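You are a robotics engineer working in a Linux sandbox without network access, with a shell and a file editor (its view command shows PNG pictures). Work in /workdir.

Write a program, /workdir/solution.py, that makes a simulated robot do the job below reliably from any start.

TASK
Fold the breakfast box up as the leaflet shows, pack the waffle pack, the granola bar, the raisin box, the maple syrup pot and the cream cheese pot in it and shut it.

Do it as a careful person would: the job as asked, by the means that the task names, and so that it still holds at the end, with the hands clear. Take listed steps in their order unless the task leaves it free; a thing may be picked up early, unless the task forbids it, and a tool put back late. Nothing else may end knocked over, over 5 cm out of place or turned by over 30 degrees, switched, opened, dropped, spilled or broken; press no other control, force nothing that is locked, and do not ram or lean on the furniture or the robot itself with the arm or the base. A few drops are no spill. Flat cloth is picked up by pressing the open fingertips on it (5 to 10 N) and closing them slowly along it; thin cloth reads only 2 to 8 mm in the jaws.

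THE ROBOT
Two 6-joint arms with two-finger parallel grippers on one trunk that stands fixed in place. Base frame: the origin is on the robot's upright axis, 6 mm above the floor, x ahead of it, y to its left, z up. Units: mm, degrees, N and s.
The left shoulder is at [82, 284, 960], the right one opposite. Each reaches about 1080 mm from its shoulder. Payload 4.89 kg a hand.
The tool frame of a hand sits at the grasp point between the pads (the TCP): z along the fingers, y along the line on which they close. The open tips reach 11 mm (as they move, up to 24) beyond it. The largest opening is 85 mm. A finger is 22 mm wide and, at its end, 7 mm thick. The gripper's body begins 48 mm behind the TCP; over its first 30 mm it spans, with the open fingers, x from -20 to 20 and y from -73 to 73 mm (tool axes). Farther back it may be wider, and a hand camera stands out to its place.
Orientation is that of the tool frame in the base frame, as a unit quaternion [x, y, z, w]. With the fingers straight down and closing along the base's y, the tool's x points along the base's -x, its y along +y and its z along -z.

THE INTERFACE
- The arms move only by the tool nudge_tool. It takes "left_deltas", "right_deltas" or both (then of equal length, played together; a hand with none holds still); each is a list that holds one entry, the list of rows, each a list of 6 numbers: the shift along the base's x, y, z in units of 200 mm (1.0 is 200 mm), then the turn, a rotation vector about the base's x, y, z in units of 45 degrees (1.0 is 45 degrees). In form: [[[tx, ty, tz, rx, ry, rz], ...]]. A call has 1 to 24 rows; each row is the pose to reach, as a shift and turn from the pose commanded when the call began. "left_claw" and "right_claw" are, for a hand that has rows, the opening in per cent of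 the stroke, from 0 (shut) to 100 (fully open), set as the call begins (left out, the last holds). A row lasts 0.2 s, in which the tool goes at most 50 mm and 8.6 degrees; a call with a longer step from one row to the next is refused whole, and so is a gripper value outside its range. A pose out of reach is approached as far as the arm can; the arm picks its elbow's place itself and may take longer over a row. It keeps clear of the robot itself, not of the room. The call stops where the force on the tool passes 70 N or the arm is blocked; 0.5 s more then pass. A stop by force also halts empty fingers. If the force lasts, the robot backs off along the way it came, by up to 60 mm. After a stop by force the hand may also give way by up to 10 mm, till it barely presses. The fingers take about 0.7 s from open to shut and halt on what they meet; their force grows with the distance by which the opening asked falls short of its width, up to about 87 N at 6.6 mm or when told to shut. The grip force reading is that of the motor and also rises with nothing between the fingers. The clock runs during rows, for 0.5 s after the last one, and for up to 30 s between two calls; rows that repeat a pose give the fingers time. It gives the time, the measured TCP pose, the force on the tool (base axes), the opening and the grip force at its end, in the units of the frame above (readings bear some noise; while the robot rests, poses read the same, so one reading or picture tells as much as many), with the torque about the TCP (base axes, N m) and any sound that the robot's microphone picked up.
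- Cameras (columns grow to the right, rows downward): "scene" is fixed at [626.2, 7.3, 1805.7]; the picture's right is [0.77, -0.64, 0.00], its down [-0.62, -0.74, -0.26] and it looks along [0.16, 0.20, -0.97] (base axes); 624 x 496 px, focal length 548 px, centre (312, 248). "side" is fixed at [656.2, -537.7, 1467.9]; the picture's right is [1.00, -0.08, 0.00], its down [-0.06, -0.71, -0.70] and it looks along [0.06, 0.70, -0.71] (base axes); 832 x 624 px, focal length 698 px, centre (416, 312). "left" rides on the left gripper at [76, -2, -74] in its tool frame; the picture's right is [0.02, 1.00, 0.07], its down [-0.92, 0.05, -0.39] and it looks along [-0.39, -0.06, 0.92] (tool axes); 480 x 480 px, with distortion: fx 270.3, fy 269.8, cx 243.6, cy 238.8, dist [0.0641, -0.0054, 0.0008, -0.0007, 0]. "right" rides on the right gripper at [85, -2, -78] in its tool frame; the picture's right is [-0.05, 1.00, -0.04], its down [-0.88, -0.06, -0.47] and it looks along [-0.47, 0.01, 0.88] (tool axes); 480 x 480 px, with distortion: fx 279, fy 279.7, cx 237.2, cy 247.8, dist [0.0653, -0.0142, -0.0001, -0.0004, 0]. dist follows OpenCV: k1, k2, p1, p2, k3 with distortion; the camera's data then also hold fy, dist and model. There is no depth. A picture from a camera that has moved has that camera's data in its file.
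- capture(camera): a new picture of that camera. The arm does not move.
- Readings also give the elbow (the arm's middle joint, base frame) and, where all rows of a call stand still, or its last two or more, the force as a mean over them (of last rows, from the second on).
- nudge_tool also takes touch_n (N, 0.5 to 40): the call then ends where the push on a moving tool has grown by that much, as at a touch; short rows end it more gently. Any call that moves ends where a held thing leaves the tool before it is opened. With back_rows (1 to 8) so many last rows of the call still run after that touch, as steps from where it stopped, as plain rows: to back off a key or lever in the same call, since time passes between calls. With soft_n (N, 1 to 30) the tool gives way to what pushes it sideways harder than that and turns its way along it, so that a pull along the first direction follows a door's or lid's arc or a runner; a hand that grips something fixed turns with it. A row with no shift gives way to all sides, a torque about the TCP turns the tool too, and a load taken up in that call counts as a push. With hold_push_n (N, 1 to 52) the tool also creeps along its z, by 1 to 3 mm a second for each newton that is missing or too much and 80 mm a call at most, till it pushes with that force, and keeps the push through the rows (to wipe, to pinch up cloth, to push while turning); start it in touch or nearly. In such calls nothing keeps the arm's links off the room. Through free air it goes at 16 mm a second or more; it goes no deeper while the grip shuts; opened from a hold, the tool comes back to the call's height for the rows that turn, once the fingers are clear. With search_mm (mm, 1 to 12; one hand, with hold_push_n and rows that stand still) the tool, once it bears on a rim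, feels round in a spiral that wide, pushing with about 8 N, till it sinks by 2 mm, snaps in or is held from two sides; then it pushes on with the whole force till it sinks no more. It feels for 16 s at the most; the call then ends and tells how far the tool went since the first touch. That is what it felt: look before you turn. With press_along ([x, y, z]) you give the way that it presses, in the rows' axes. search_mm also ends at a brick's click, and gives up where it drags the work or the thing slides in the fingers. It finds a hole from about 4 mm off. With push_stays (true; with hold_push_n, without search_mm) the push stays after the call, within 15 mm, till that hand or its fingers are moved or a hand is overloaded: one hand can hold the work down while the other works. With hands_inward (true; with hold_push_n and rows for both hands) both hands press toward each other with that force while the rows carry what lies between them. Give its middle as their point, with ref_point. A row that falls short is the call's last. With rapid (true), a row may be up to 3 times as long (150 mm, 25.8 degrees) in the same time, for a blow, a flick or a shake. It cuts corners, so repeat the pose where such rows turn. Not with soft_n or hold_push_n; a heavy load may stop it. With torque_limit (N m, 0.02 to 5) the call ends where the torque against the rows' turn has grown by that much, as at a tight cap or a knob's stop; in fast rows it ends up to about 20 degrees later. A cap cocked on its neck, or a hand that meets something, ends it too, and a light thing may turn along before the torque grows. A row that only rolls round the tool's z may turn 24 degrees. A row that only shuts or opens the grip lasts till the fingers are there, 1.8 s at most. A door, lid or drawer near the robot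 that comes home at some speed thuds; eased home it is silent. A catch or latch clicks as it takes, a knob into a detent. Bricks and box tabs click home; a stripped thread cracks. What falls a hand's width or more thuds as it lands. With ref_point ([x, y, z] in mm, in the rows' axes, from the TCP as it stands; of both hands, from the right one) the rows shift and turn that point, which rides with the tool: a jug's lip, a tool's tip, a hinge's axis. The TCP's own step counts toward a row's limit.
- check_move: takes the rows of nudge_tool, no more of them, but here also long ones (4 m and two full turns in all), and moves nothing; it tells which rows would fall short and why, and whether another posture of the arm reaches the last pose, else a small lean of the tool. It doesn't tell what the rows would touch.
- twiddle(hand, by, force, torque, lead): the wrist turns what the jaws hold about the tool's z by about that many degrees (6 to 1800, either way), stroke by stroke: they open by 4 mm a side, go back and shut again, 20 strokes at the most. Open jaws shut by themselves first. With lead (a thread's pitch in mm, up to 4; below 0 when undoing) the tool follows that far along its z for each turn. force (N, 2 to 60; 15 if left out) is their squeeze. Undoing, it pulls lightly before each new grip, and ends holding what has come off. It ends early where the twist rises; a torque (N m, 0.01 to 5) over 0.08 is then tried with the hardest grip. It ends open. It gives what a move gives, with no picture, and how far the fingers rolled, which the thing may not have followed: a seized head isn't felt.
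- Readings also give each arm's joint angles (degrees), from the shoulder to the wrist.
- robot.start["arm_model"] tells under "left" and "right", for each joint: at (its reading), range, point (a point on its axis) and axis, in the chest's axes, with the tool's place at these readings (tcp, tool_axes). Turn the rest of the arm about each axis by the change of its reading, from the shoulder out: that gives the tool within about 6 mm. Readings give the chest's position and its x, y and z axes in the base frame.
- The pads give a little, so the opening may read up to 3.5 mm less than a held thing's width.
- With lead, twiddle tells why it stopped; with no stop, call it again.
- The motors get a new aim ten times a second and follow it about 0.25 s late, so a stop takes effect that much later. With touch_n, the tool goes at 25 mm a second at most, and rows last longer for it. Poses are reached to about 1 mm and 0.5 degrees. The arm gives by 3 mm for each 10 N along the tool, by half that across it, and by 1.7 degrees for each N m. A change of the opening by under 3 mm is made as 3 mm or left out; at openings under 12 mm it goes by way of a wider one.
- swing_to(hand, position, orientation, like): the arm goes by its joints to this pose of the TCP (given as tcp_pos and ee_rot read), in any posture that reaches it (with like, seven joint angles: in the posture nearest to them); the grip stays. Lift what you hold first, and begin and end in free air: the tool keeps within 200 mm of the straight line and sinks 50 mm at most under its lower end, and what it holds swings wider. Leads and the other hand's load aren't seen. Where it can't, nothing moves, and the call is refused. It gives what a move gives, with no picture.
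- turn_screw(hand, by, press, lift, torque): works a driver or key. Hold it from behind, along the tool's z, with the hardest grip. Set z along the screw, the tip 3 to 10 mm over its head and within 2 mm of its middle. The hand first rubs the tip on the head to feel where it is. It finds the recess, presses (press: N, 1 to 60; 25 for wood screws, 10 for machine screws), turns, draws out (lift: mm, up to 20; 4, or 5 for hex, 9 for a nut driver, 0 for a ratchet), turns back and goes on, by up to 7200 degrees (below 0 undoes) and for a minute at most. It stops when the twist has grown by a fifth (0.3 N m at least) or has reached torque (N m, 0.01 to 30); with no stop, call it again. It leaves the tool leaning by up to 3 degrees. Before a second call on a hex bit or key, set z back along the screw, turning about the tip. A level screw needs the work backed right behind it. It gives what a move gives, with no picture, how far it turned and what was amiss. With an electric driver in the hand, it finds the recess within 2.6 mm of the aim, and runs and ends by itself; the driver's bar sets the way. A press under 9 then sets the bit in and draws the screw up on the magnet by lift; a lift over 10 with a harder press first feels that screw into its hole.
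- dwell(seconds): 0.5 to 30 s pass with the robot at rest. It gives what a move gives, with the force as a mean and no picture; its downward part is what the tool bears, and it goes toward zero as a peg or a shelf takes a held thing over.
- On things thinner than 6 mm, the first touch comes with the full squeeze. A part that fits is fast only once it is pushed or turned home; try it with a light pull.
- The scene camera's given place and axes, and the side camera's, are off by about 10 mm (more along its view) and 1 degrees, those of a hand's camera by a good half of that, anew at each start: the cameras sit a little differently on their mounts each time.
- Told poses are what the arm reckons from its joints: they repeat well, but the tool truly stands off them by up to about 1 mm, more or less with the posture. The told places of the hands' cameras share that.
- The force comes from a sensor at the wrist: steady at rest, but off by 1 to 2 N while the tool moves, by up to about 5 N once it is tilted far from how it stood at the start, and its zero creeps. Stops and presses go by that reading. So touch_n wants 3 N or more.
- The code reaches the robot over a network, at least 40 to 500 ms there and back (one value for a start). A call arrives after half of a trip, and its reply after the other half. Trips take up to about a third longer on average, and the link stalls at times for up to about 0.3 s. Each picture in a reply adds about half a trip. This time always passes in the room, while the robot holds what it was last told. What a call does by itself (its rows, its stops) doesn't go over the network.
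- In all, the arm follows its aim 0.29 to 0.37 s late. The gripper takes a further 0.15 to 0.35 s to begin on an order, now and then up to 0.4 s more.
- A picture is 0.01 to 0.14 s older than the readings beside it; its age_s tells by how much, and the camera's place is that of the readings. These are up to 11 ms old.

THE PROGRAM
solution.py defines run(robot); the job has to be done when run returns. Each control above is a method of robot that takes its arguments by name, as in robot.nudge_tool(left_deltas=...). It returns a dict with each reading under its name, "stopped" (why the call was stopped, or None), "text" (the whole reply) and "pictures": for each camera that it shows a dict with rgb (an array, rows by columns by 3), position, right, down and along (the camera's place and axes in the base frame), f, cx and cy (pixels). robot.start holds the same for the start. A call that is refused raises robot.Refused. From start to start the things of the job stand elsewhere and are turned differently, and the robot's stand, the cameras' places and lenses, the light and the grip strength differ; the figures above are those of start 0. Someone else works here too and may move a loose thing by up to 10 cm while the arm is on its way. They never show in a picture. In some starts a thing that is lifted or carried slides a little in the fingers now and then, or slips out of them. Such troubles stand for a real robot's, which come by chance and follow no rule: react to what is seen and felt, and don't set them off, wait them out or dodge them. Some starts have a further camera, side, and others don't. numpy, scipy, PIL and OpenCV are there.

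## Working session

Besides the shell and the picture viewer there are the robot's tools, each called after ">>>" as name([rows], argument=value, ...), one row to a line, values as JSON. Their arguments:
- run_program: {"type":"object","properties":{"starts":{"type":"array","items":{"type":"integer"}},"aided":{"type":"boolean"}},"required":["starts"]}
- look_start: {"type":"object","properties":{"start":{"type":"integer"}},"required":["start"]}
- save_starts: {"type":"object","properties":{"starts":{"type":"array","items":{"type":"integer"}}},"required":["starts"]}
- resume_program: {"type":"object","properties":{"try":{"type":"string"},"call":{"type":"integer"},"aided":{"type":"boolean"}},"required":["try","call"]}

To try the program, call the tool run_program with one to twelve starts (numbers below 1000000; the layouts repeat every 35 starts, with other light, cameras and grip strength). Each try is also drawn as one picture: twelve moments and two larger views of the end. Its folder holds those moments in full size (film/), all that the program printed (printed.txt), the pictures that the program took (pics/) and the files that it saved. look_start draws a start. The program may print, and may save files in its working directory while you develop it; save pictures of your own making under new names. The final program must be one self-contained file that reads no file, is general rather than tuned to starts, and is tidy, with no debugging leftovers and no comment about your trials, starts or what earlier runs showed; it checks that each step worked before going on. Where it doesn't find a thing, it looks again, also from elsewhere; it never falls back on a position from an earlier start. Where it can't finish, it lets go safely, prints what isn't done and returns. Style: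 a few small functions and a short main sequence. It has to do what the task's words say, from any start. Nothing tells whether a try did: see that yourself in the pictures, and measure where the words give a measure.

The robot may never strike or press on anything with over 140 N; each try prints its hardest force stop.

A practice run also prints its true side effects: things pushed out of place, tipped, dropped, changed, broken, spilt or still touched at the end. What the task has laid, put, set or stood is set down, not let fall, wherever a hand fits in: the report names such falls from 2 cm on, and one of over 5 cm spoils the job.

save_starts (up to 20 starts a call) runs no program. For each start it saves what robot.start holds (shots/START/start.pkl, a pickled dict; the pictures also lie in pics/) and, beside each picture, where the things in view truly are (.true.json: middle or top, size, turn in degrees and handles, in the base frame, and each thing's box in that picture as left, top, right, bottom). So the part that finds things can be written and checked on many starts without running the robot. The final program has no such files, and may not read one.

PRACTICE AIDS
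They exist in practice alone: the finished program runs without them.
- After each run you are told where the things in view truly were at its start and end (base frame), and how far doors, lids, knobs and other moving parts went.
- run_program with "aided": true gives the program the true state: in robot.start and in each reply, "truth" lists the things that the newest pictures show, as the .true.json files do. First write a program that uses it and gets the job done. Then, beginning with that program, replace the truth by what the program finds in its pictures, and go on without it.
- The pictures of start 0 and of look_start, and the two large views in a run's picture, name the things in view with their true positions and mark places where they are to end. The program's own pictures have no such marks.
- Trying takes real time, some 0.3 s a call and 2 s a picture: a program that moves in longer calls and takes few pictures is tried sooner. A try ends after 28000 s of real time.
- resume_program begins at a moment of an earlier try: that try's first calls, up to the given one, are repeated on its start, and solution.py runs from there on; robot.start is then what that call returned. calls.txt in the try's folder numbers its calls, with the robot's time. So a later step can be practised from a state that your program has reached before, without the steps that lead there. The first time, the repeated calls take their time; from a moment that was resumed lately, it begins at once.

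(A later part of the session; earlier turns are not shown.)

```bash
cd /workdir && cat src/a_geometry.py src/b_box.py src/e_hand.py main.py src/y_dbg.py
```

```text
import cv2
import numpy as np
from scipy.ndimage import correlate1d, map_coordinates
from scipy.optimize import least_squares, minimize
from scipy.spatial.transform import Rotation

X, Y, Z = np.eye(3)
DOWN = Rotation.from_quat([0, 1, 0, 0])     # fingers down, closing along y, camera toward -x


class Failed(Exception):
    """A step that could not be done."""


# ---------------------------------------------------------------- geometry

def vec(*values):
    return np.array(values, float)


def turn(axis, degrees):
    return Rotation.from_rotvec(np.radians(degrees) * axis)


def polar(radius, degrees):
    return turn(Z, degrees).apply(radius * X)


def bearing(way):
    return np.degrees(np.arctan2(way[1], way[0]))


def attitude(camera, toward=0.0, lean=0.0):
    """Fingers down, the camera at one bearing and the wrist leaning toward another."""
    return turn(polar(1, toward + 90), lean) * turn(Z, camera - 180) * DOWN


def fingertip(gap=0.0, finger=0):
    """Tool point between the tips, or at the inner edge of the +y or -y finger's tip."""
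    return vec(0, finger * gap / 2, np.sqrt(57.15 ** 2 - (gap / 2 - 5.7) ** 2) - 32.85)


def arc(radius, angle, behind=1.8):
    """Point behind a panel that is raised by an angle, in its crease's frame (x leads out along the flat panel)."""
    return 1.5 * Z + turn(Y, -angle).apply((radius, 0, -behind))


class Frame:
    """A place and a heading on the table."""

    def __init__(self, origin, yaw=0.0):
        self.put(origin, yaw)

    def put(self, origin, yaw):
        self.origin, self.yaw, self.rot = vec(*origin), yaw, turn(Z, yaw)

    def world(self, points):
        return self.origin + np.asarray(points) @ self.rot.as_matrix().T

    def local(self, points):
        return (points - self.origin) @ self.rot.as_matrix()

    def child(self, x, y, yaw=0.0, z=0.0):
        return Frame(self.world((x, y, z)), self.yaw + yaw)

    def toward(self, goal, steps=20):
        return [Frame(origin, yaw) for origin, yaw
                in zip(np.linspace(self.origin, goal.origin, steps), np.linspace(self.yaw, goal.yaw, steps))]


# ---------------------------------------------------------------- the box

def cut_blank():
    """Each panel's parent, crease (x, y, outward bearing) and outline on the flat blank; y leads to the lid."""
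    def band(parent, y0, y1, half0, half1):
        return parent, (0, y0, 90 * np.sign(y0)), [(-half0, y0), (half0, y0), (half1, y1), (-half1, y1)]

    panels = {"base": band(None, -91.5, 91.5, 101.5, 101.5),
              "front wall": band("base", -91.5, -144.6, 101.5, 101.5),
              "wall top": band("front wall", -144.6, -151.4, 98.5, 98.5),
              "inner wall": band("wall top", -151.4, -202.6, 98.5, 95.5),
              "back wall": band("base", 91.5, 144.6, 101.5, 101.5),
              "lid": band("back wall", 144.6, 317.8, 97, 97),
              "flap": band("lid", 317.8, 362.6, 92.5, 80.5)}
    side = [(101.5, -88.2), (154.5, -88.2), (154.5, 88.2), (101.5, 88.2)]
    ear = [(104.3, 88.2), (152.8, 88.2), (152.8, 128), (143, 148), (104.3, 148)]
    wing = [(97, 149), (106, 152.5), (114, 158.5), (124, 169), (133, 183), (142, 200), (142, 293), (97, 311.5)]
    for s, name in ((-1, "left"), (1, "right")):
        panels[f"{name} side"] = "base", (101.5 * s, 0, 90 - 90 * s), side * vec(s, 1)
        panels[f"{name} wing"] = "lid", (97 * s, 255, 90 - 90 * s), wing * vec(s, 1)
        for e, end in ((-1, "front"), (1, "back")):
            panels[f"{name} {end} ear"] = f"{name} side", (101.5 * s, 88.2 * e, 90 * e), ear * vec(s, e)
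    return panels


PANELS = cut_blank()


def dotted(outline, spacing=5.0):
    corners = np.array(outline, float)
    return np.vstack([np.linspace(a, b, int(np.linalg.norm(b - a) / spacing) + 1, endpoint=False)
                      for a, b in zip(corners, np.roll(corners, -1, 0))])


class Box(Frame):
    """Where the box lies, how far each crease is folded, and which panels are too loose to measure from."""

    def __init__(self, origin, yaw):
        super().__init__(origin, yaw)
        self.angles, self.loose = dict.fromkeys(PANELS, 0.0), set()

    def crease(self, name):
        return self.child(*PANELS[name][1])

    def room(self, points):
        """How far points stay off the walls and the sloping lid with its wings."""
        x, y, z = self.local(points).T
        inside, outside = np.minimum(100 - abs(x), 85 - abs(y - 1)), np.maximum(abs(x) - 103, abs(y) - 93)
        along, _, above = turn(Y, self.angles["back wall"]).apply(self.crease("back wall").local(points)).T
        walls, lid = np.max([inside, outside, z - 56], 0), np.max([abs(x) - 103, 55 - along, above - 45], 0)
        return min(walls.min(), lid.min()) if self.angles["front wall"] else np.inf

    def faces(self, view):
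        """The outline of that face of each panel which is turned to the camera."""
        placed, faces = {None: (Rotation.identity(), 0.0)}, {}
        for name, (parent, (x, y, outward), outline) in PANELS.items():
            rot, shift = placed[parent]
            pivot, bend = vec(x, y, 1.5), turn(polar(1, outward - 90), self.angles[name])
            placed[name] = rot, shift = rot * bend, shift + rot.apply(pivot - bend.apply(pivot))
            points, normal = rot.apply(np.insert(dotted(outline), 2, 1.5, axis=1)) + shift, rot.apply(Z)
            faces[name] = points + 1.5 * normal * np.sign((self.local(view.eye) - points[0]) @ normal)
        return faces

    def shape(self, view):
        """The pixels that the box should cover."""
        mask = np.zeros(view.card.shape, np.uint8)
        for face in self.faces(view).values():
            cv2.fillPoly(mask, [view.project(self.world(face)).round().astype(np.int32)], 1)
        return cv2.morphologyEx(mask, cv2.MORPH_CLOSE, disc(5))

    def rim(self, view):
        """Points of the firm panels that should lie on the box's silhouette."""
        points = np.vstack([face for name, face in self.faces(view).items() if name not in self.loose])
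        return points[view.sample(cv2.erode(self.shape(view), disc(2)), self.world(points), 0) == 0]


# ---------------------------------------------------------------- moving

class Hand:
    """One arm with its gripper and camera."""

    def __init__(self, robot, name, readings):
        self.robot, self.name, self.readings = robot, name, readings
        self.side = 1 if name == "left" else -1
        self.shoulder, self.mount, self.aim, self.clicks = vec(60, 420 * self.side, 960), np.zeros(6), self.pose(), 0

    def pose(self):
        return vec(*self.readings[self.name + "_tcp_pos"]), Rotation.from_quat(self.readings[self.name + "_ee_rot"])

    def force(self):
        return vec(*self.readings[self.name + "_contact_force"])

    def gap(self):
        return self.readings[self.name + "_finger_gap"]

    def holds(self):
        """Whether the fingers bear on something, if ever so lightly."""
        total = self.readings[self.name + "_grip_force"]
        for count in range(1, 6):
            if total < 0.4 * count:
                return False
            self.wait(0.5)
            total += self.readings[self.name + "_grip_force"]
        return total / 6 > 0.9

    def where(self, frame, tip=fingertip()):
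        position, rot = self.pose()
        return frame.local(position + rot.apply(tip))

    def posture(self, position, rot):
        """The reach that the arm has to spare at a pose, and its last joint's angle."""
        wrist = position - 242 * rot.apply(Z) - self.shoulder
        across = polar(1, bearing(wrist) + self.side * np.degrees(np.arcsin(133 / np.hypot(*wrist[:2]))) + 90)
        ahead, seen = np.cross(rot.apply(Z), across), rot.inv().apply(across)
        spare = 817 - np.linalg.norm(wrist - (wrist @ across) * across - 100 * ahead / np.linalg.norm(ahead))
        return spare, np.degrees(np.arctan2(seen[0], seen[1]))

    def reaches(self, frame, *way, tip=fingertip(), margin=6):
        postures = [self.posture(*pose) for pose in poses_of(frame, way, tip)]
        return all(spare > margin and abs(roll) < 172 for spare, roll in postures)

    def note(self, reply):
        self.readings.update(reply)
        self.clicks += reply["text"].count("click")
        return reply["text"]

    def follow(self, way, gap=None, step=45.0, **feel):
        """Goes straight through TCP poses; tells whether it got there rather than ending at a touch."""
        poses, (p0, r0) = [], self.aim
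        for p, r in way:
            twist = (r * r0.inv()).as_rotvec()
            count = int(max(np.linalg.norm(p - p0) / step, np.degrees(np.linalg.norm(twist)) / 8)) + 1
            poses += [(p0 + (p - p0) * t, Rotation.from_rotvec(twist * t) * r0) for t in np.arange(1, count + 1) / count]
            p0, r0 = p, r
        claw = {} if gap is None else {self.name + "_claw": float(np.clip(gap / 0.85, 0, 100))}
        for first in range(0, len(poses), 24):
            (p0, r0), part = self.aim, poses[first:first + 24]
            rows = [[*(p - p0) / 200, *(r * r0.inv()).as_rotvec(degrees=True) / 45] for p, r in part]
            text = self.note(self.robot.nudge_tool(**{self.name + "_deltas": [rows]}, **claw, **feel))
            self.aim, claw = part[-1], {}
            if self.readings["stopped"] or "out of reach" in text:
                self.aim = self.pose()
                lags = [np.linalg.norm(p - self.aim[0]) + 100 * (r * self.aim[1].inv()).magnitude() for p, r in part]
                if "left the tool" in text:
                    return self.follow(poses[first + np.argmin(lags):], gap, step, **feel)
                if feel:
                    return False
                if lags[-1] > 5:
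                    raise Failed(f"the {self.name} hand stopped: {self.readings['stopped'] or 'out of reach'}")
        return True

    def move(self, frame, *way, tip=fingertip(), **options):
        """Takes a point of the tool through (point, attitude) pairs given in a frame."""
        return self.follow(poses_of(frame, way, tip), **options)

    def shift(self, by=0.0, **options):
        return self.follow([(self.aim[0] + by, self.aim[1])], **options)

    def wait(self, seconds):
        self.note(self.robot.dwell(seconds=seconds))

    def grip(self, gap):
        self.shift(gap=gap)
        self.wait(0.5)
        return self.gap()

    def press(self, frame, rot, force=40.0, above=10):
        """Comes down on a spot with shut fingers and stays there, pushing straight down."""
        self.fly(frame, above * Z, rot, gap=0)
        free = self.force()
        while (self.force() - free)[2] < 5:
            if self.where(frame)[2] < -above:
                raise Failed(f"the {self.name} hand felt nothing to press on")
            self.shift(-4 * Z)
        for share in (0.6, 1, 1):
            self.shift((self.force() - free - share * force * Z) / (4, 4, 2.5), step=5)

    def rise(self, by=25.0, **options):
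        """Goes straight up, off whatever it was pressing on."""
        self.follow([(self.pose()[0] + height * Z, self.aim[1]) for height in (1, 1, 6, by)], step=15, **options)
        self.wait(0.5)
        self.aim = self.pose()

    def fly(self, frame, point, rot, tip=fingertip(), height=100.0, **options):
        """Goes up, across and down to a point, turning the way that the wrist allows."""
        (p0, r0), (p1, r1) = self.aim, *poses_of(frame, [(point, rot)], tip)
        over0, over1 = (vec(*p[:2], max(p[2], frame.origin[2] + height + 24)) for p in (p0, p1))
        yaw = 2 * bearing((r1 * r0.inv()).as_quat()[::-1])
        yaw += 360 * round((self.posture(p0, r0)[1] - self.posture(p1, r1)[1] - yaw) / 360)
        tilt, across = (r1 * (turn(Z, yaw) * r0).inv()).as_rotvec(), []
        for t in np.linspace(0, 1, 5):
            p, r = over0 + (over1 - over0) * t, Rotation.from_rotvec(tilt * t) * turn(Z, yaw * t) * r0
            across.append((p + polar(1.2 * max(5 - self.posture(p, r)[0], 0), bearing(self.shoulder - p)), r))
        self.follow(across + [(p1, r1)], **options)

    def view(self):
        return View(self.robot.capture(camera=self.name)["pictures"][self.name], self.mount)

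    def look(self, point, distance=250.0, roll=0.0, lean=0):
        """Takes a picture with the fingers pointing at a spot, leaning as far as the reach calls for."""
        home, spot = bearing(self.shoulder - point), Frame(point)
        for lean in range(lean, 46, 5):
            rot = attitude(180 + roll, home, lean)
            if self.reaches(spot, (rot.apply(-distance * Z), rot)):
                break
        self.fly(spot, rot.apply(-distance * Z), rot, gap=85)
        self.wait(0.5)
        return self.view()

    def park(self):
        spot = Frame((520, 450 * self.side, 1010))
        if np.linalg.norm(self.where(spot)) > 10:
            self.rise()
            self.fly(spot, 0 * Z, DOWN, height=0)


def poses_of(frame, way, tip):
    return [(frame.world(point) - (frame.rot * rot).apply(tip), frame.rot * rot) for point, rot in way]


# ---------------------------------------------------------------- the job

def let_go(hand):
    """Opens the fingers a little and takes the hand clear."""
    try:
        if hand.holds():
            hand.grip(hand.gap() + 15)
        hand.park()
    except (Failed, hand.robot.Refused) as trouble:
        print(f"The {hand.name} hand could not be parked: {trouble}")


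def run(robot):
    robot = Spy(robot)  #D
    readings = dict(robot.start)
    left, right = hands = Hand(robot, "left", readings), Hand(robot, "right", readings)
    to_do = ["folding the box", "packing the food", "shutting the box"]
    try:
        box, edge = survey(left, right)
        print(edge.origin, edge.yaw, box.origin, left.mount, right.mount)  #D
        table = Table(hands, box, edge)
        fold_tray(left, right, box, table.clear(folding_places(right, edge)))
        fold_lid(left, right, box)
        raise_back_wall(left, right, box)
        print('==')  #D
        to_do.pop(0)
        table.pack()
        to_do.pop(0)
        shut(left, right, box)
        print("The box is folded, packed and shut.")
    except (Failed, robot.Refused) as trouble:
        print(f"Not done: {', '.join(to_do)}; {trouble}")
    for hand in hands:
        let_go(hand)
import builtins,json
np.set_printoptions(precision=1,suppress=True,linewidth=200)
LOG=open('log.txt','w')
def print(*a): builtins.print(*a,file=LOG,flush=True)
SH={'back wall':'BW','lid':'LID','left back ear':'lbe','left lid wing':'lw','right back ear':'rbe','right lid wing':'rw','left side':'LS','lid flap':'flap','right side':'RS','left front ear':'lfe','right front ear':'rfe','front wall':'FW','wall top':'WT','inner wall':'IW'}
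PIV={'back wall':(0,91.5),'front wall':(0,-91.5),'left side':(-101.5,0),'right side':(101.5,0)}
class Spy:
    def __init__(s,robot):
        global SPY
        SPY=s; s.r=robot; s.start=robot.start; s.Refused=robot.Refused; s.T={}; s.n=0; s.cracks=0; s.shown={}; s.now={}; s.note(robot.start,'start')
    def note(s,r,name):
        s.cracks+='crack' in r['text']
        if r.get('truth'):
            s.now={t['name']:t for t in r['truth']}; s.T.update(s.now)
            if name in('capture','start'): open('truth.jsonl','a').write(json.dumps([s.n,s.T,list(s.now)])+'\n')
        ex=[l for l in r['text'].split('\n') if l and not l.startswith(('time','left_','right_','chest')) and 'joints allow' not in l and 'stops so far' not in l]
        if ex and name in('nudge_tool','dwell','swing_to'): print('   !',s.n,*[e[:75] for e in ex])
    def __getattr__(s,name):
        def f(**k):
            r=getattr(s.r,name)(**k); s.n+=1; s.note(r,name); return r
        return f
def true_box(z):
    bx=SPY.T['breakfast box']; A=[(0,0)];P=[bx['centre'][:2]]
    for n,p in PIV.items():
        t=SPY.now.get('breakfast box '+n)
        if t: A.append(p);P.append(t['pivot'][:2])
    A=np.array(A,float)@[1,1j];P=np.array(P)@[1,1j]
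    w=((P-P.mean())*np.conj(A-A.mean())).sum()+4000*np.exp(1j*np.radians(bx['yaw'])); w/=abs(w); c=P.mean()-w*A.mean()
    return Frame((c.real,c.imag,z),np.degrees(np.angle(w)))
def err(box):
    if 'breakfast box' not in SPY.T: return f'at{box.origin} {box.yaw:.1f}'
    t=true_box(SPY.T['breakfast box']['centre'][2]-1.5); return f'err{box.origin-t.origin} {box.yaw-t.yaw:.1f}'
def log(tag,h=None,fr=None,tip=fingertip()):
    b=SPY.T.get('breakfast box',{})
    st={SH[n[14:]]:round(t['now']) for n,t in sorted(SPY.now.items()) if 'now' in t}
    if b: st['box']=tuple(int(v) for v in (*b['centre'],b['yaw'],b['tilt']))
    st={k:v for k,v in st.items() if np.max(abs(np.array(SPY.shown.get(k,0))-v))>1}
    a=' '.join(f'{k}={v}'.replace(' ','') for k,v in st.items()); SPY.shown.update(st)
    s=f'{h.name[0]}{h.where(fr,tip)} F{fr.rot.inv().apply(h.force()).round().astype(int)} g{h.gap():.0f}' if h else ''
    print(' '.join(f'{SPY.n} {tag} {s} | {a}'.split()).replace('[ ','['))
def ferr(it,p,yaw,sc):
    t=SPY.now.get(it.name)
    if not t: return f'at{p} {yaw:.0f} w{it.usual[1]*sc:.1f}'
    return f"err{p[:2]-t['centre'][:2]} {(yaw-t.get('yaw',0)+90)%180-90:.0f} w{it.usual[1]*sc-t['size'][1]:.1f}"
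def ilog(tag,h,it,fr):
    t=SPY.now.get(it.name); s=f"{fr.local(vec(*t['centre']))} yaw{(t.get('yaw',0)-fr.yaw+90)%180-90:.0f} tilt{t.get('tilt',0):.0f}" if t else ''
    log(f"{tag} gap{h.gap():.1f} gf{h.readings[h.name+'_grip_force']:.0f} {s}")
```

```bash
cd /workdir && cat src/g_fold.py src/i_shut.py
```

```text
# ---------------------------------------------------------------- folding

SETBACK = (53, -55)     # from where the tray is folded, over the table's edge, to where it is packed


def scoop(hand, crease, width, finger, push=12):
    """Rubs a flat panel's edge upward with the inside of a finger, so that a finger fits under it afterwards."""
    def felt(angle):
        return crease.rot.inv().apply(hand.force() - free) @ turn(Y, -angle).apply(X)

    tip, rot = fingertip(85, finger), attitude(90 * finger, 0, 5)
    hand.fly(crease, (width + 7, 0, 8), rot, tip=tip, gap=85, height=80)
    free = hand.force()
    hand.move(crease, ((width + 7, 0, -4), rot), tip=tip, step=6)
    level = hand.where(crease, tip)[2]
    log('down', hand, crease, tip)  #D
    level = level - 1.2 if level > -2.3 else -4.8 - level       # beyond the table's edge nothing bears the finger
    for radius in np.arange(width + 1, width - 14, -2.0):
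        hand.move(crease, ((radius, 0, level), rot), tip=tip, step=3)
        if felt(0) > push / 2:
            break
    radius += (felt(0) - push) / 4
    hand.move(crease, ((radius, 0, level), rot), tip=tip)
    log('push', hand, crease, tip)  #D
    for angle in range(0, 36, 6):
        radius += np.clip((felt(angle) - push) / 4, -1, 1)
        hand.move(crease, (arc(radius, angle + 6), rot), tip=tip, step=2)
    hand.move(crease, ((width + 10, 0, 30), rot), tip=tip)
    log('off')  #D


def bend(hand, crease, width, finger, angle):
    """Pushes a lifted panel over from beneath and holds it there while its crease sets."""
    def at(a):
        return arc(width - np.interp(a, [5, 45, 70], [3, 7, 11]), a), attitude(90 * finger, 0, np.interp(a, [50, 120], [15, 25]))

    tip, asked = fingertip(85, finger), angle
    hand.move(crease, ((width + 10, 0, 1), at(0)[1]), *map(at, np.linspace(1, angle, 20)), tip=tip)
    for _ in range(4):
        x, _, z = hand.where(crease, tip)
        asked = min(asked + angle - bearing((x, z - 1.5)), angle + 16)
        hand.move(crease, at(asked), tip=tip)
        hand.wait(2)
    log('dwell', hand, crease, tip)  #D
    hand.move(crease, *map(at, np.linspace(angle, 55, 5)), (at(55)[0] + 50 * Z, at(55)[1]), tip=tip)


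def fold_panel(hand, box, name, along, finger, angle):
    """Stands a flat panel up; the card springs back to three fifths of the angle."""
    _, (x, y, outward), outline = PANELS[name]
    width, spot = np.max((outline - vec(x, y)) @ polar(1, outward)[:2]), (0.75 * x + 75, 0.7 * y + 80 * hand.side)
    locate(hand, box, *spot)
    box.loose |= {other for other in PANELS if name in (other, PANELS[other][0])}
    box.angles[name] = 0.6 * angle
    for attempt in range(3):
        crease = box.crease(name).child(0, along + 8 * finger * attempt)
        scoop(hand, crease, width, finger, 12 + 3 * attempt)
        bend(hand, crease, width, finger, angle)
        seen = folded_by(box, locate(hand, box, *spot), name)
        log(f'{name} seen {seen}')  #D
        if seen > 40:
            return box.loose.remove(name)
    raise Failed(f"the {name} would not fold")


def drag(hand, box, goal, x, y, rot):
    """Takes the box by a standing wall and slides it to another place."""
    for _ in range(3):
        locate(hand, box)
        hand.fly(box, (x, y, 25), rot, gap=45, height=80)
        held = hand.grip(0) > 1
        if held:
            hand.follow([poses_of(frame, [((x, y, 25), rot)], fingertip())[0] for frame in box.toward(goal)])
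            box.put(goal.origin, goal.yaw)
        log('drag', hand, box)  #D
        hand.grip(40)
        hand.rise(60)
        if held:
            return
    raise Failed("the box could not be taken by its wall")


def ear_way(name, camera, *angles):
    """Grips on an upright ear as it swings in, in the box's frame."""
    x, y, outward = PANELS[name][1]
    headings = outward + np.sign(x * y) * vec(*angles)
    return [(vec(x, y, 36) + polar(33, heading), attitude(heading + camera)) for heading in headings]


def fold_ear(hand, box, name):
    swing = np.linspace(0, 147, 22)
    camera = 180 if hand.reaches(box, *ear_way(name, 180, *swing), margin=-50) else 0
    hand.fly(box, *ear_way(name, camera, -12)[0], gap=50, height=80)
    hand.move(box, *ear_way(name, camera, 0), gap=0)
    hand.wait(0.5)
    hand.move(box, *ear_way(name, camera, *swing))
    hand.wait(7)
    log(f'{name} {camera}', hand, box)  #D
    if hand.gap() < 1:
        raise Failed(f"the {name} was not in the fingers")
    hand.move(box, *ear_way(name, camera, *np.linspace(147, 88, 9)))
    hand.grip(25)
    hand.rise(45)
    box.angles[name] = 90
    log('rel')  #D


def roll_front(hand, box):
    """Lifts the front wall where it overhangs the table and rolls its inner wall over the ears."""
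    crease, under = box.crease("front wall"), attitude(-90, -50, 45)
    corner, middle = crease.child(0, -88), crease.child(0, -25)
    hand.fly(corner, arc(90, 0, 25) - 47 * Y, under, gap=0)
    hand.move(corner, *[(arc(90, a, 25 - a / 4), under) for a in np.linspace(0, 75, 12)])
    log('75', hand, box)  #D
    hand.move(corner, (arc(100, 30, 25), under))
    hand.move(middle, ((115, 0, 45), attitude(-90, 0, 25)))
    log('behind', hand, box)  #D
    hand.move(middle, *[(arc(88, a, 6), attitude(-90, 0, 31 - a / 5)) for a in np.linspace(30, 90, 10)])
    roll = [(arc(35, a, np.interp(a, [90, 180], [6, 3])) + (-1, 0, 53), attitude(-90, 0, max(0, (180 - a) / 7)))
            for a in range(95, 231, 5)]
    hand.move(middle, *roll)
    hand.wait(7)
    log('rolled', hand, box)  #D
    hand.move(middle, *roll[:-14:-4], ((-25, 0, 100), attitude(-90)))
    log('rel')  #D


def lock_front(hand, holder, box):
    """Straddles the doubled wall, stands it up, pinches it and presses its tabs into their slots."""
    def astride(angle, inward, radius):
        return arc(radius, angle, -inward), attitude(-90, 0, 90 - angle)

    middle, tip = box.crease("front wall").child(0, -25), fingertip(44)
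    hand.move(middle, astride(53, 16, 80), tip=tip, gap=44)
    hand.move(middle, astride(53, 16, 62), astride(60, 16, 48), astride(75, 20, 45), astride(90, 20, 42),
              astride(90, 20, 28), tip=tip, step=5)
    log('astride', hand, box, tip)  #D
    holder.park()
    for gap, inward, radius in ((36, 16, 20), (30, 13, 9), (0, 3.4, 10)):
        hand.move(middle, astride(90, inward, radius), tip=fingertip(gap), gap=gap, step=3)
    hand.wait(2)
    log('pinch', hand, box)  #D
    thickness = hand.gap()
    hand.grip(40)
    hand.rise(65)
    hand.press(middle.child(-6, 0, z=55), attitude(-90), 25)
    hand.wait(2)
    log(f'top {hand.clicks}', hand, box)  #D
    hand.rise()
    if not 5 < thickness < 12 or hand.clicks + holder.clicks < 2:
        raise Failed("the front wall's tabs did not click home")
    box.angles.update({"front wall": 90, "wall top": 90, "inner wall": 90})


def folding_places(right, edge):
    """Where the front wall overhangs the table and the right hand still reaches the farthest ear."""
    way = ear_way("right front ear", 0, *range(0, 150, 20))
    for y in range(300, -500, -10):
        if min(right.posture(*pose)[0] for pose in poses_of(edge.child(62, y), way, fingertip())) > 20:
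            return [edge.child(62, y - nearer) for nearer in (60, 40, 20, 0)]
    raise Failed("the table is out of reach")


def fold_tray(left, right, box, place):
    """Sides, ears and front wall; one hand holds the base down while the other folds."""
    right.park()
    locate(left, box, 0, 70)
    left.press(box.child(50, -15), attitude(180, 90, 25))
    fold_panel(right, box, "left side", 50, 1, 150)
    left.park()
    drag(right, box, place, -101.5, -45, attitude(-90, -90, 20))
    locate(right, box)
    right.press(box.child(-25, 0), attitude(180, -100, 25))
    fold_panel(left, box, "right side", 30, 1, 150)
    fold_ear(left, box, "right back ear")
    fold_ear(left, box, "left back ear")
    right.park()
    locate(left, box, 0, 70)
    left.press(box.child(-10, 25), attitude(180, 100, 25))
    locate(right, box, 0, -90)
    fold_ear(right, box, "right front ear")
    fold_ear(right, box, "left front ear")
    right.park()
    left.rise()
    left.press(box.child(15, 25), attitude(180, 95, 22))
    locate(right, box, 0, -90)
    roll_front(right, box)
    lock_front(right, left, box)
    drag(right, box, box.child(*SETBACK), 0, -88, attitude(180))


def fold_lid(left, right, box):
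    """Stands the wings and the flap up while the lid lies on the table."""
    locate(right, box, 0, 70)
    right.press(box.child(0, 195), attitude(180, -110, 28))
    fold_panel(left, box, "right wing", 0, 1, 158)
    fold_panel(left, box, "left wing", 0, -1, 158)
    fold_panel(left, box, "flap", 0, 1, 120)
    left.park()
    right.rise()


# ---------------------------------------------------------------- back wall and lid

def hold_front(right, box):
    locate(right, box)
    right.press(box.child(0, -84, z=53), attitude(180, -90, 50), 20, above=14)
    log('hold', right, box)  #D


def push_upright(left, box):
    """Gets behind the half-raised lid and pushes it upright; gives the way that it took."""
    way = [((x, 0, 35), attitude(90, 0, 55)) for x in (280, 205)]
    way += [(arc(205, a, np.interp(a, [25, 70], [15, 6])), attitude(90, 0, 58 - a / 7)) for a in np.linspace(20, 90, 12)]
    left.fly(box.crease("back wall"), *way[0], gap=0, height=230)
    left.move(box.crease("back wall"), *way)
    log('upright', left, box)  #D
    return way


def raise_back_wall(left, right, box):
    """Lifts the lid by a wing, then creases the back wall upright; it sinks back part way until the lid is shut."""
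    def by_wing(*angles):
        return [(arc(160, a, -24) + 92 * Y, turn(Y, -a) * attitude(180, 0, 55)) for a in angles]

    hold_front(right, box)
    crease = box.crease("back wall")
    left.fly(crease, *by_wing(0)[0], gap=40)
    if left.grip(0) < 1:
        raise Failed("the lid could not be taken by its wing")
    left.move(crease, *by_wing(*range(0, 66, 5)))
    left.wait(7)
    log('65', left, box)  #D
    left.move(crease, *by_wing(*range(65, 24, -5)))
    left.grip(40)
    left.rise(80)
    log('rel')  #D
    way = push_upright(left, box)
    left.wait(7)
    left.move(crease, *way[::-1])
    left.park()
    right.rise()
    log('rest')  #D
    box.angles["back wall"] = 38
    box.loose |= {"back wall", "lid", "flap", "left wing", "right wing"}


def shut(left, right, box):
    """One finger brings the lid down while the other backs the wall; the right hand tucks the flap in."""
    def on_lid(angle):
        point = arc(72, 90 + angle, np.interp(angle, [0, 60], [4.5, 1])) + 53.1 * Z
        return point, attitude(90, 0, min(48, np.degrees(np.arccos((2.5 - point[0]) / 85))))

    left.park()
    hold_front(right, box)
    crease, tip, rot = box.crease("back wall"), fingertip(85, -1), attitude(180, -90, 50)
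    push_upright(left, box)
    left.move(crease, ((45, 0, 135), attitude(90, 0, 48)))
    left.grip(85)
    left.move(crease, *map(on_lid, range(0, 61, 4)), tip=tip)
    log('60', left, box, tip)  #D
    right.rise(10)
    right.move(box, ((0, -125, 72), rot))
    left.move(crease, on_lid(66), on_lid(72), tip=tip)
    log('72', left, box, tip)  #D
    right.move(box, *[((0, y, z), rot) for y, z in ((-105, 80), (-92, 74), (-80, 71))], step=5)
    log('tuck', right, box)  #D
    left.move(crease, on_lid(80), tip=tip, step=2)
    log('80', left, box, tip)  #D
    right.move(box, *[((0, y, z), rot) for y, z in ((-120, 70), (-120, 35), (-101, 35))])
    left.move(crease, on_lid(85), on_lid(90), tip=tip, step=2)
    left.wait(7)
    log('90', left, box, tip)  #D
    left.shift(crease.rot.apply((15, 0, 15)))
    right.move(box, ((0, -130, 35), rot))
    left.park()
    box.angles.update(dict.fromkeys(box.loose, 90))
    box.loose = set()
    seen = folded_by(box, locate(right, box), "lid", range(50, 96, 2))
    log(f'lid seen {seen}')  #D
    if seen < 84:
        raise Failed("the lid did not stay down")
```

```bash
cd /workdir && cat src/c_vision.py src/d_food.py src/f_find.py
```

```text
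# ---------------------------------------------------------------- seeing

def disc(radius):
    return cv2.getStructuringElement(cv2.MORPH_ELLIPSE, (2 * radius + 1, 2 * radius + 1))


class View:
    """A picture at twice its size, with the teal card picked out; mount corrects the camera's told place."""

    def __init__(self, picture, mount=np.zeros(6)):
        self.camera, self.mount, self.eye = picture, mount, vec(*picture["position"])
        self.rgb = cv2.resize(np.asarray(picture["rgb"], np.float32), None, fx=2, fy=2)
        red, green, blue = cv2.split(cv2.GaussianBlur(self.rgb, (0, 0), 1.2))
        teal = (green + blue) / 2 - red
        rough = ((np.minimum(green, 1.2 * blue) - red > 0.2 * green + 4) & (blue < 1.35 * green)).astype(np.uint8)
        halfway = teal > (cv2.dilate(teal, disc(5)) + cv2.erode(teal, disc(5))) / 2
        card = np.where(cv2.morphologyEx(rough, cv2.MORPH_GRADIENT, disc(3)), halfway, rough)
        self.card = cv2.morphologyEx(cv2.morphologyEx(card, cv2.MORPH_OPEN, disc(2)), cv2.MORPH_CLOSE, disc(5))
        self.bare = (self.card == 0) & (red > 60)
        self.distance = (cv2.distanceTransform(1 - self.card, cv2.DIST_L2, 5)
                         - cv2.distanceTransform(self.card, cv2.DIST_L2, 5))

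    def project(self, points):
        c = self.camera
        axes = Rotation.from_rotvec(self.mount[3:], degrees=True).as_matrix() @ [c["right"], c["down"], c["along"]]
        x, y, depth = np.moveaxis((points - self.eye) @ axes.T + self.mount[:3], -1, 0)
        x, y = (np.clip(v / np.maximum(depth, 1), -1.2, 1.2) for v in (x, y))
        k1, k2, p1, p2, k3 = c.get("dist", np.zeros(5))
        r = x * x + y * y
        k = 1 + r * (k1 + r * (k2 + r * k3)) + 2 * (p1 * y + p2 * x)
        return 2 * np.stack([(x * k + p2 * r) * c["f"] + c["cx"],
                             (y * k + p1 * r) * c.get("fy", c["f"]) + c["cy"]], -1) + 0.5

    def sample(self, image, points, outside):
        u, v = np.moveaxis(self.project(points), -1, 0)
        return map_coordinates(image, [v, u], order=1, cval=outside)

    def colours(self, grid):
        return cv2.remap(self.rgb, self.project(grid).astype(np.float32), None, cv2.INTER_LINEAR)


def grid(xs, ys, z=0.0):
    return np.stack(np.broadcast_arrays(xs[None, :], ys[:, None], z), -1)


def misfit(view, points):
    return np.minimum(abs(view.sample(view.distance, points, 99)), 20).mean(-1)


def search(box, view, span, swing):
    """Tries places and headings round the box's own, and moves it to the best."""
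    rim, steps = box.rim(view)[::3], np.arange(-span, span + 1, 10.0)
    shifts, best = grid(steps, steps).reshape(-1, 1, 3), []
    for yaw in box.yaw + np.arange(-swing, swing + 1, 4.0):
        costs = misfit(view, Frame(box.origin, yaw).world(rim) + shifts)
        best.append((costs.min(), yaw, box.origin + shifts[costs.argmin(), 0]))
    _, yaw, origin = min(best, key=lambda entry: entry[0])
    box.put(origin, yaw)


def fit(box, views, mounts=(), height=False):
    """Lays the box's rim on the card's edge, adjusting the mounts too; gives the share of the rim that agrees."""
    spread = np.tile([5, 5, 10, 0.6, 0.6, 0.6], len(mounts))

    def errors(values):
        box.put((*values[:2], values[2] if height else box.origin[2]), values[3])
        for mount, value in zip(mounts, values[4:].reshape(-1, 6)):
            mount[:] = value
        return np.concatenate([view.sample(view.distance, box.world(rim), 99) for view, rim in zip(views, rims)]
                              + [values[4:] / spread] * 8)

    for scale in (8, 3, 1.5):
        rims = [box.rim(view) for view in views]
        rims = [rim[abs(view.sample(view.distance, box.world(rim), 99)) < 5 * scale] for view, rim in zip(views, rims)]
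        if sum(map(len, rims)) < 20:
            return 0.0
        start = np.concatenate([box.origin, [box.yaw], *mounts])
        found = least_squares(lambda d: errors(start + d - 1), np.ones(len(start)), diff_step=0.02,
                              loss="cauchy", f_scale=scale, max_nfev=25)
        left = errors(start + found.x - 1)[:sum(map(len, rims))]
    return np.sum(abs(left) < 4) / sum(np.sum(view.sample(view.card, box.world(box.rim(view)), 9) < 9) + 1 for view in views)


def folded_by(box, view, name, angles=range(0, 120, 5)):
    """The angle of a crease that explains the picture best."""
    def mismatch(angle):
        box.angles[name] = angle
        covered = box.shape(view) > 0
        return int(view.bare[covered].sum()) - int(view.card[covered].sum())

    expected = box.angles[name]
    seen, box.angles[name] = min(angles, key=mismatch), expected
    return seen


def find_edge(inside, views):
    """The table's edge behind a frame that lies on it, as a frame whose x leads onto the table."""
    woods = [np.where(view.card, np.nan, view.rgb @ vec(1, 0, -0.8)) for view in views]
    xs, found = np.arange(-350, -20, 2.0), []
    for yaw in inside.yaw + np.arange(-15, 15, 0.5):
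        points = Frame(inside.origin, yaw).world(grid(xs, np.arange(-500, 400, 10.0)))
        seen = np.vstack([view.sample(wood, points, np.nan) for view, wood in zip(views, woods)])
        steps = np.nansum(np.clip(correlate1d(seen, np.repeat([-0.2, 0.2], 5)), -80, 80), 0)
        found.append((steps.max(), yaw, xs[steps.argmax()]))
    _, yaw, x = max(found)
    return Frame(inside.origin, yaw).child(x, 0)


# ---------------------------------------------------------------- the food

BROWN, CREAM, GREY = (105, 55, 25), (235, 225, 200), np.full(3, 1 / 3, np.float32)
FOOD = {    # usual size, word on the label, its letters' height, the label's colour and its ink
    "waffle pack": ((100, 50, 20), "WAFFLES", 13, (230, 175, 70), BROWN),
    "granola bar": ((100, 32, 18), "GRANOLA", 12, (75, 150, 50), CREAM),
    "raisin box": ((50, 36, 18), "RAISINS", 7, (105, 55, 140), CREAM),
    "maple syrup pot": ((44, 44, 19), "MAPLE", 10, (175, 80, 25), CREAM),
    "cream cheese pot": ((44, 44, 19), "CHEESE", 10, (65, 125, 190), CREAM)}


class Item(Frame):
    """A piece of food: the middle of its top, the way its label reads, and its size."""

    def __init__(self, name):
        super().__init__((0, 0, 0))
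        self.name, self.usual, self.round = name, vec(*FOOD[name][0]), name.endswith("pot")
        self.size = self.usual

    def outline(self):
        corners = [polar(0.5, a) for a in range(0, 360, 30)] if self.round else [polar(0.707, a) for a in range(45, 360, 90)]
        return dotted(corners * self.size) - 10 * Z

    def room(self, points):
        """How far points stay off the item."""
        x, y, z = self.local(points).T
        length, width, _ = self.size / 2
        return np.maximum(np.hypot(x, y) - width if self.round else np.maximum(abs(x) - length, abs(y) - width), z).min()

    def label(self, step):
        """The label, drawn with so many millimetres to a pixel."""
        (length, width, _), word, letters, colour, ink = FOOD[self.name]
        image, text = np.zeros((4 * width, 4 * length), np.float32), np.zeros((100, 500), np.uint8)

        def patch(half, top, height):
            return image[int(4 * top):int(4 * (top + height)), int(2 * length - 4 * half):int(2 * length + 4 * half)]

        if self.round:
            patch(12, 10, 4)[:] = 0.5
        else:
            patch(length / 2, 0, 0.28 * width)[:] = 1
            patch(0.55 * width if length > 60 else 12, 0.09 * width, 0.14 * width)[:] = 0.6
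        cv2.putText(text, word, (10, 80), cv2.FONT_HERSHEY_SIMPLEX if self.round else cv2.FONT_HERSHEY_TRIPLEX, 2.5, 1, 7)
        x, y, w, h = cv2.boundingRect(text)
        line = patch(14.7 if self.round else 0.402 * length, 0.53 * width - letters / 2, letters)
        line[:] = cv2.resize(text[y:y + h, x:x + w], line.shape[::-1])
        image = cv2.resize(cv2.GaussianBlur(image, (0, 0), 2 + 2 * step), (length // step, width // step))
        rows, columns = (8 // step, 6 // step) if self.round else (2 // step, 2 // step)
        return (colour + image[rows:-rows, columns:-columns, None] * (vec(*ink) - colour)).astype(np.float32)

    def likeness(self, image, label, step):
        """How well each place in an image matches the label: as a whole, in its lettering and in its tint."""
        def detail(picture):
            return picture - cv2.GaussianBlur(picture, (0, 0), 5 / step)

        rows, columns, _ = label.shape
        seen, drawn = detail(cv2.GaussianBlur(image @ GREY, (0, 0), 0.7)), detail(label @ GREY)
        seen[::2, ::2] += 12        # keeps plain ground from matching anything
        whole, lettering = (cv2.matchTemplate(seen[top:], drawn[top:], cv2.TM_CCOEFF_NORMED) for top in (0, int(0.36 * rows)))
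        tint = cv2.blur(image - (image @ GREY)[..., None], (columns, rows), anchor=(0, 0))[:len(whole), :len(whole[0])]
        wanted = label.mean((0, 1)) - label.mean()
        agreement = tint @ wanted / (np.linalg.norm(tint, axis=-1) * np.linalg.norm(wanted) + 1)
        return 0.3 * whole + 0.7 * np.minimum(whole, lettering + 0.1) - 0.5 * np.maximum(0.8 - agreement, 0)

    def candidates(self, view, middle, span, count):
        """The places and headings round a spot on the table that look most like the label."""
        label, steps, found = self.label(2), np.arange(-span, span + 1, 2.0), []
        for yaw in range(0, 360, 4):
            scale = 1.035 if yaw % 8 else 0.965
            points = Frame(middle + self.usual[2] * Z, yaw).world(scale * grid(steps, -steps))
            _, score, _, (u, v) = cv2.minMaxLoc(self.likeness(view.colours(points), label, 2))
            found.append((score, points[v:v + len(label), u:u + len(label[0])].mean((0, 1)), yaw))
        best = []
        for entry in sorted(found, key=lambda entry: -entry[0]):
            if all(np.linalg.norm(entry[1] - other[1]) > 20 for other in best):
                best.append(entry)
        return best[:count]

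    def measure(self, view, place, yaw):
        """Fits the label closely, from a rough place and heading of the top."""
        label = self.label(1)
        rows, columns, _ = label.shape
        points = grid(np.arange(columns) - (columns - 1) / 2, (rows - 1) / 2 - np.arange(rows))

        def mismatch(values):
            seen = view.colours(Frame((*values[:2], place[2]), values[2]).world(points * values[3] / 100))
            return -self.likeness(seen, label, 1)[0, 0]

        start = vec(*place[:2], yaw, 100)
        found = minimize(mismatch, start, method="Nelder-Mead", bounds=list(zip(start - 12, start + 12)),
                         options={"initial_simplex": start + 3 * np.eye(5, 4) - 1, "xatol": 0.1, "fatol": 1e-3})
        return -found.fun, vec(*found.x[:2], place[2]), found.x[2], found.x[3] / 100

    def lies_still(self, view):
        match, place, yaw, _ = self.measure(view, self.origin, self.yaw)
        log(f'still {match:.2f} {place - self.origin} {yaw - self.yaw:.1f}')  #D
        return match > 0.33 and np.linalg.norm(place - self.origin) < 5 and (self.round or abs(yaw - self.yaw) < 4)

    def spot(self, looks, span):
        """Takes the best match in some (view, middle) pairs for the item; tells whether it is good enough."""
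        found = [self.measure(view, *entry[1:]) for view, middle in looks for entry in self.candidates(view, middle, span, 3)]
        if len(looks) == 1:     # a close look favours the place where the item is expected
            match, *pose = self.measure(looks[0][0], self.origin, self.yaw)
            found.append((match + 0.1, *pose))
        match, place, yaw, scale = max(found, key=lambda entry: entry[0])
        log(f'spot {self.name[:5]} {match:.2f} {ferr(self, place, yaw, scale)}')  #D
        if match < (0.7 if self.round else 0.62):
            return False
        self.put(place, yaw)
        self.size = self.usual * scale
        return True


# ---------------------------------------------------------------- finding the box

def overview(left, right):
    """The scene camera's picture, with the arms out of the way."""
    left.park()
    right.park()
    return View(left.robot.capture(camera="scene")["pictures"]["scene"])


def survey(left, right):
    """Finds the blank, feels the table's height and learns from the blank how the hands' cameras sit."""
    for _ in range(3):
        box, scene, views = Box((800, 150, 740), 15), overview(left, right), []
        search(box, scene, 280, 70)
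        fit(box, [scene])
        left.press(box, attitude(180, 90, 25), above=25)
        box.put(box.origin + (left.where(box)[2] - 3.3) * Z, box.yaw)
        left.rise()
        for hand, y, roll in ((left, 80, 0), (right, 0, 30)):
            views += [hand.look(box.world((0, y, 0)) - 50 * abs(way) * X, 260, roll + 90 * way, 0 if way else 25)
                      for way in (-1, 0, 1)]
            hand.park()
        search(box, views[1], 140, 30)
        share = fit(box, views, [left.mount, right.mount])
        log(f'survey {share:.2f} {err(box)}')  #D
        if share > 0.7:
            scene = overview(left, right)
            scene.mount = np.zeros(6)
            fit(box, views + [scene], [scene.mount])
            return box, find_edge(Frame(box.origin), views + [scene])
    raise Failed("the blank was not found")


def locate(hand, box, x=0, y=0, distance=200):
    """Looks at a part of the box, in other ways too if need be, and corrects where the box is thought to lie."""
    known = box.origin, box.yaw
    for farther, roll in ((0, 0), (50, 40), (50, -40)):
        view = hand.look(box.world((x, y, 0)), distance + farther, roll, 15)
        for span in (0, 120):
            search(box, view, span, span / 5)
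            share = fit(box, [view])
            log(f'locate {hand.name[0]} {share:.2f} {err(box)}')  #D
            if share > 0.5:
                return view
            box.put(*known)
    raise Failed("the box was lost from sight")
```

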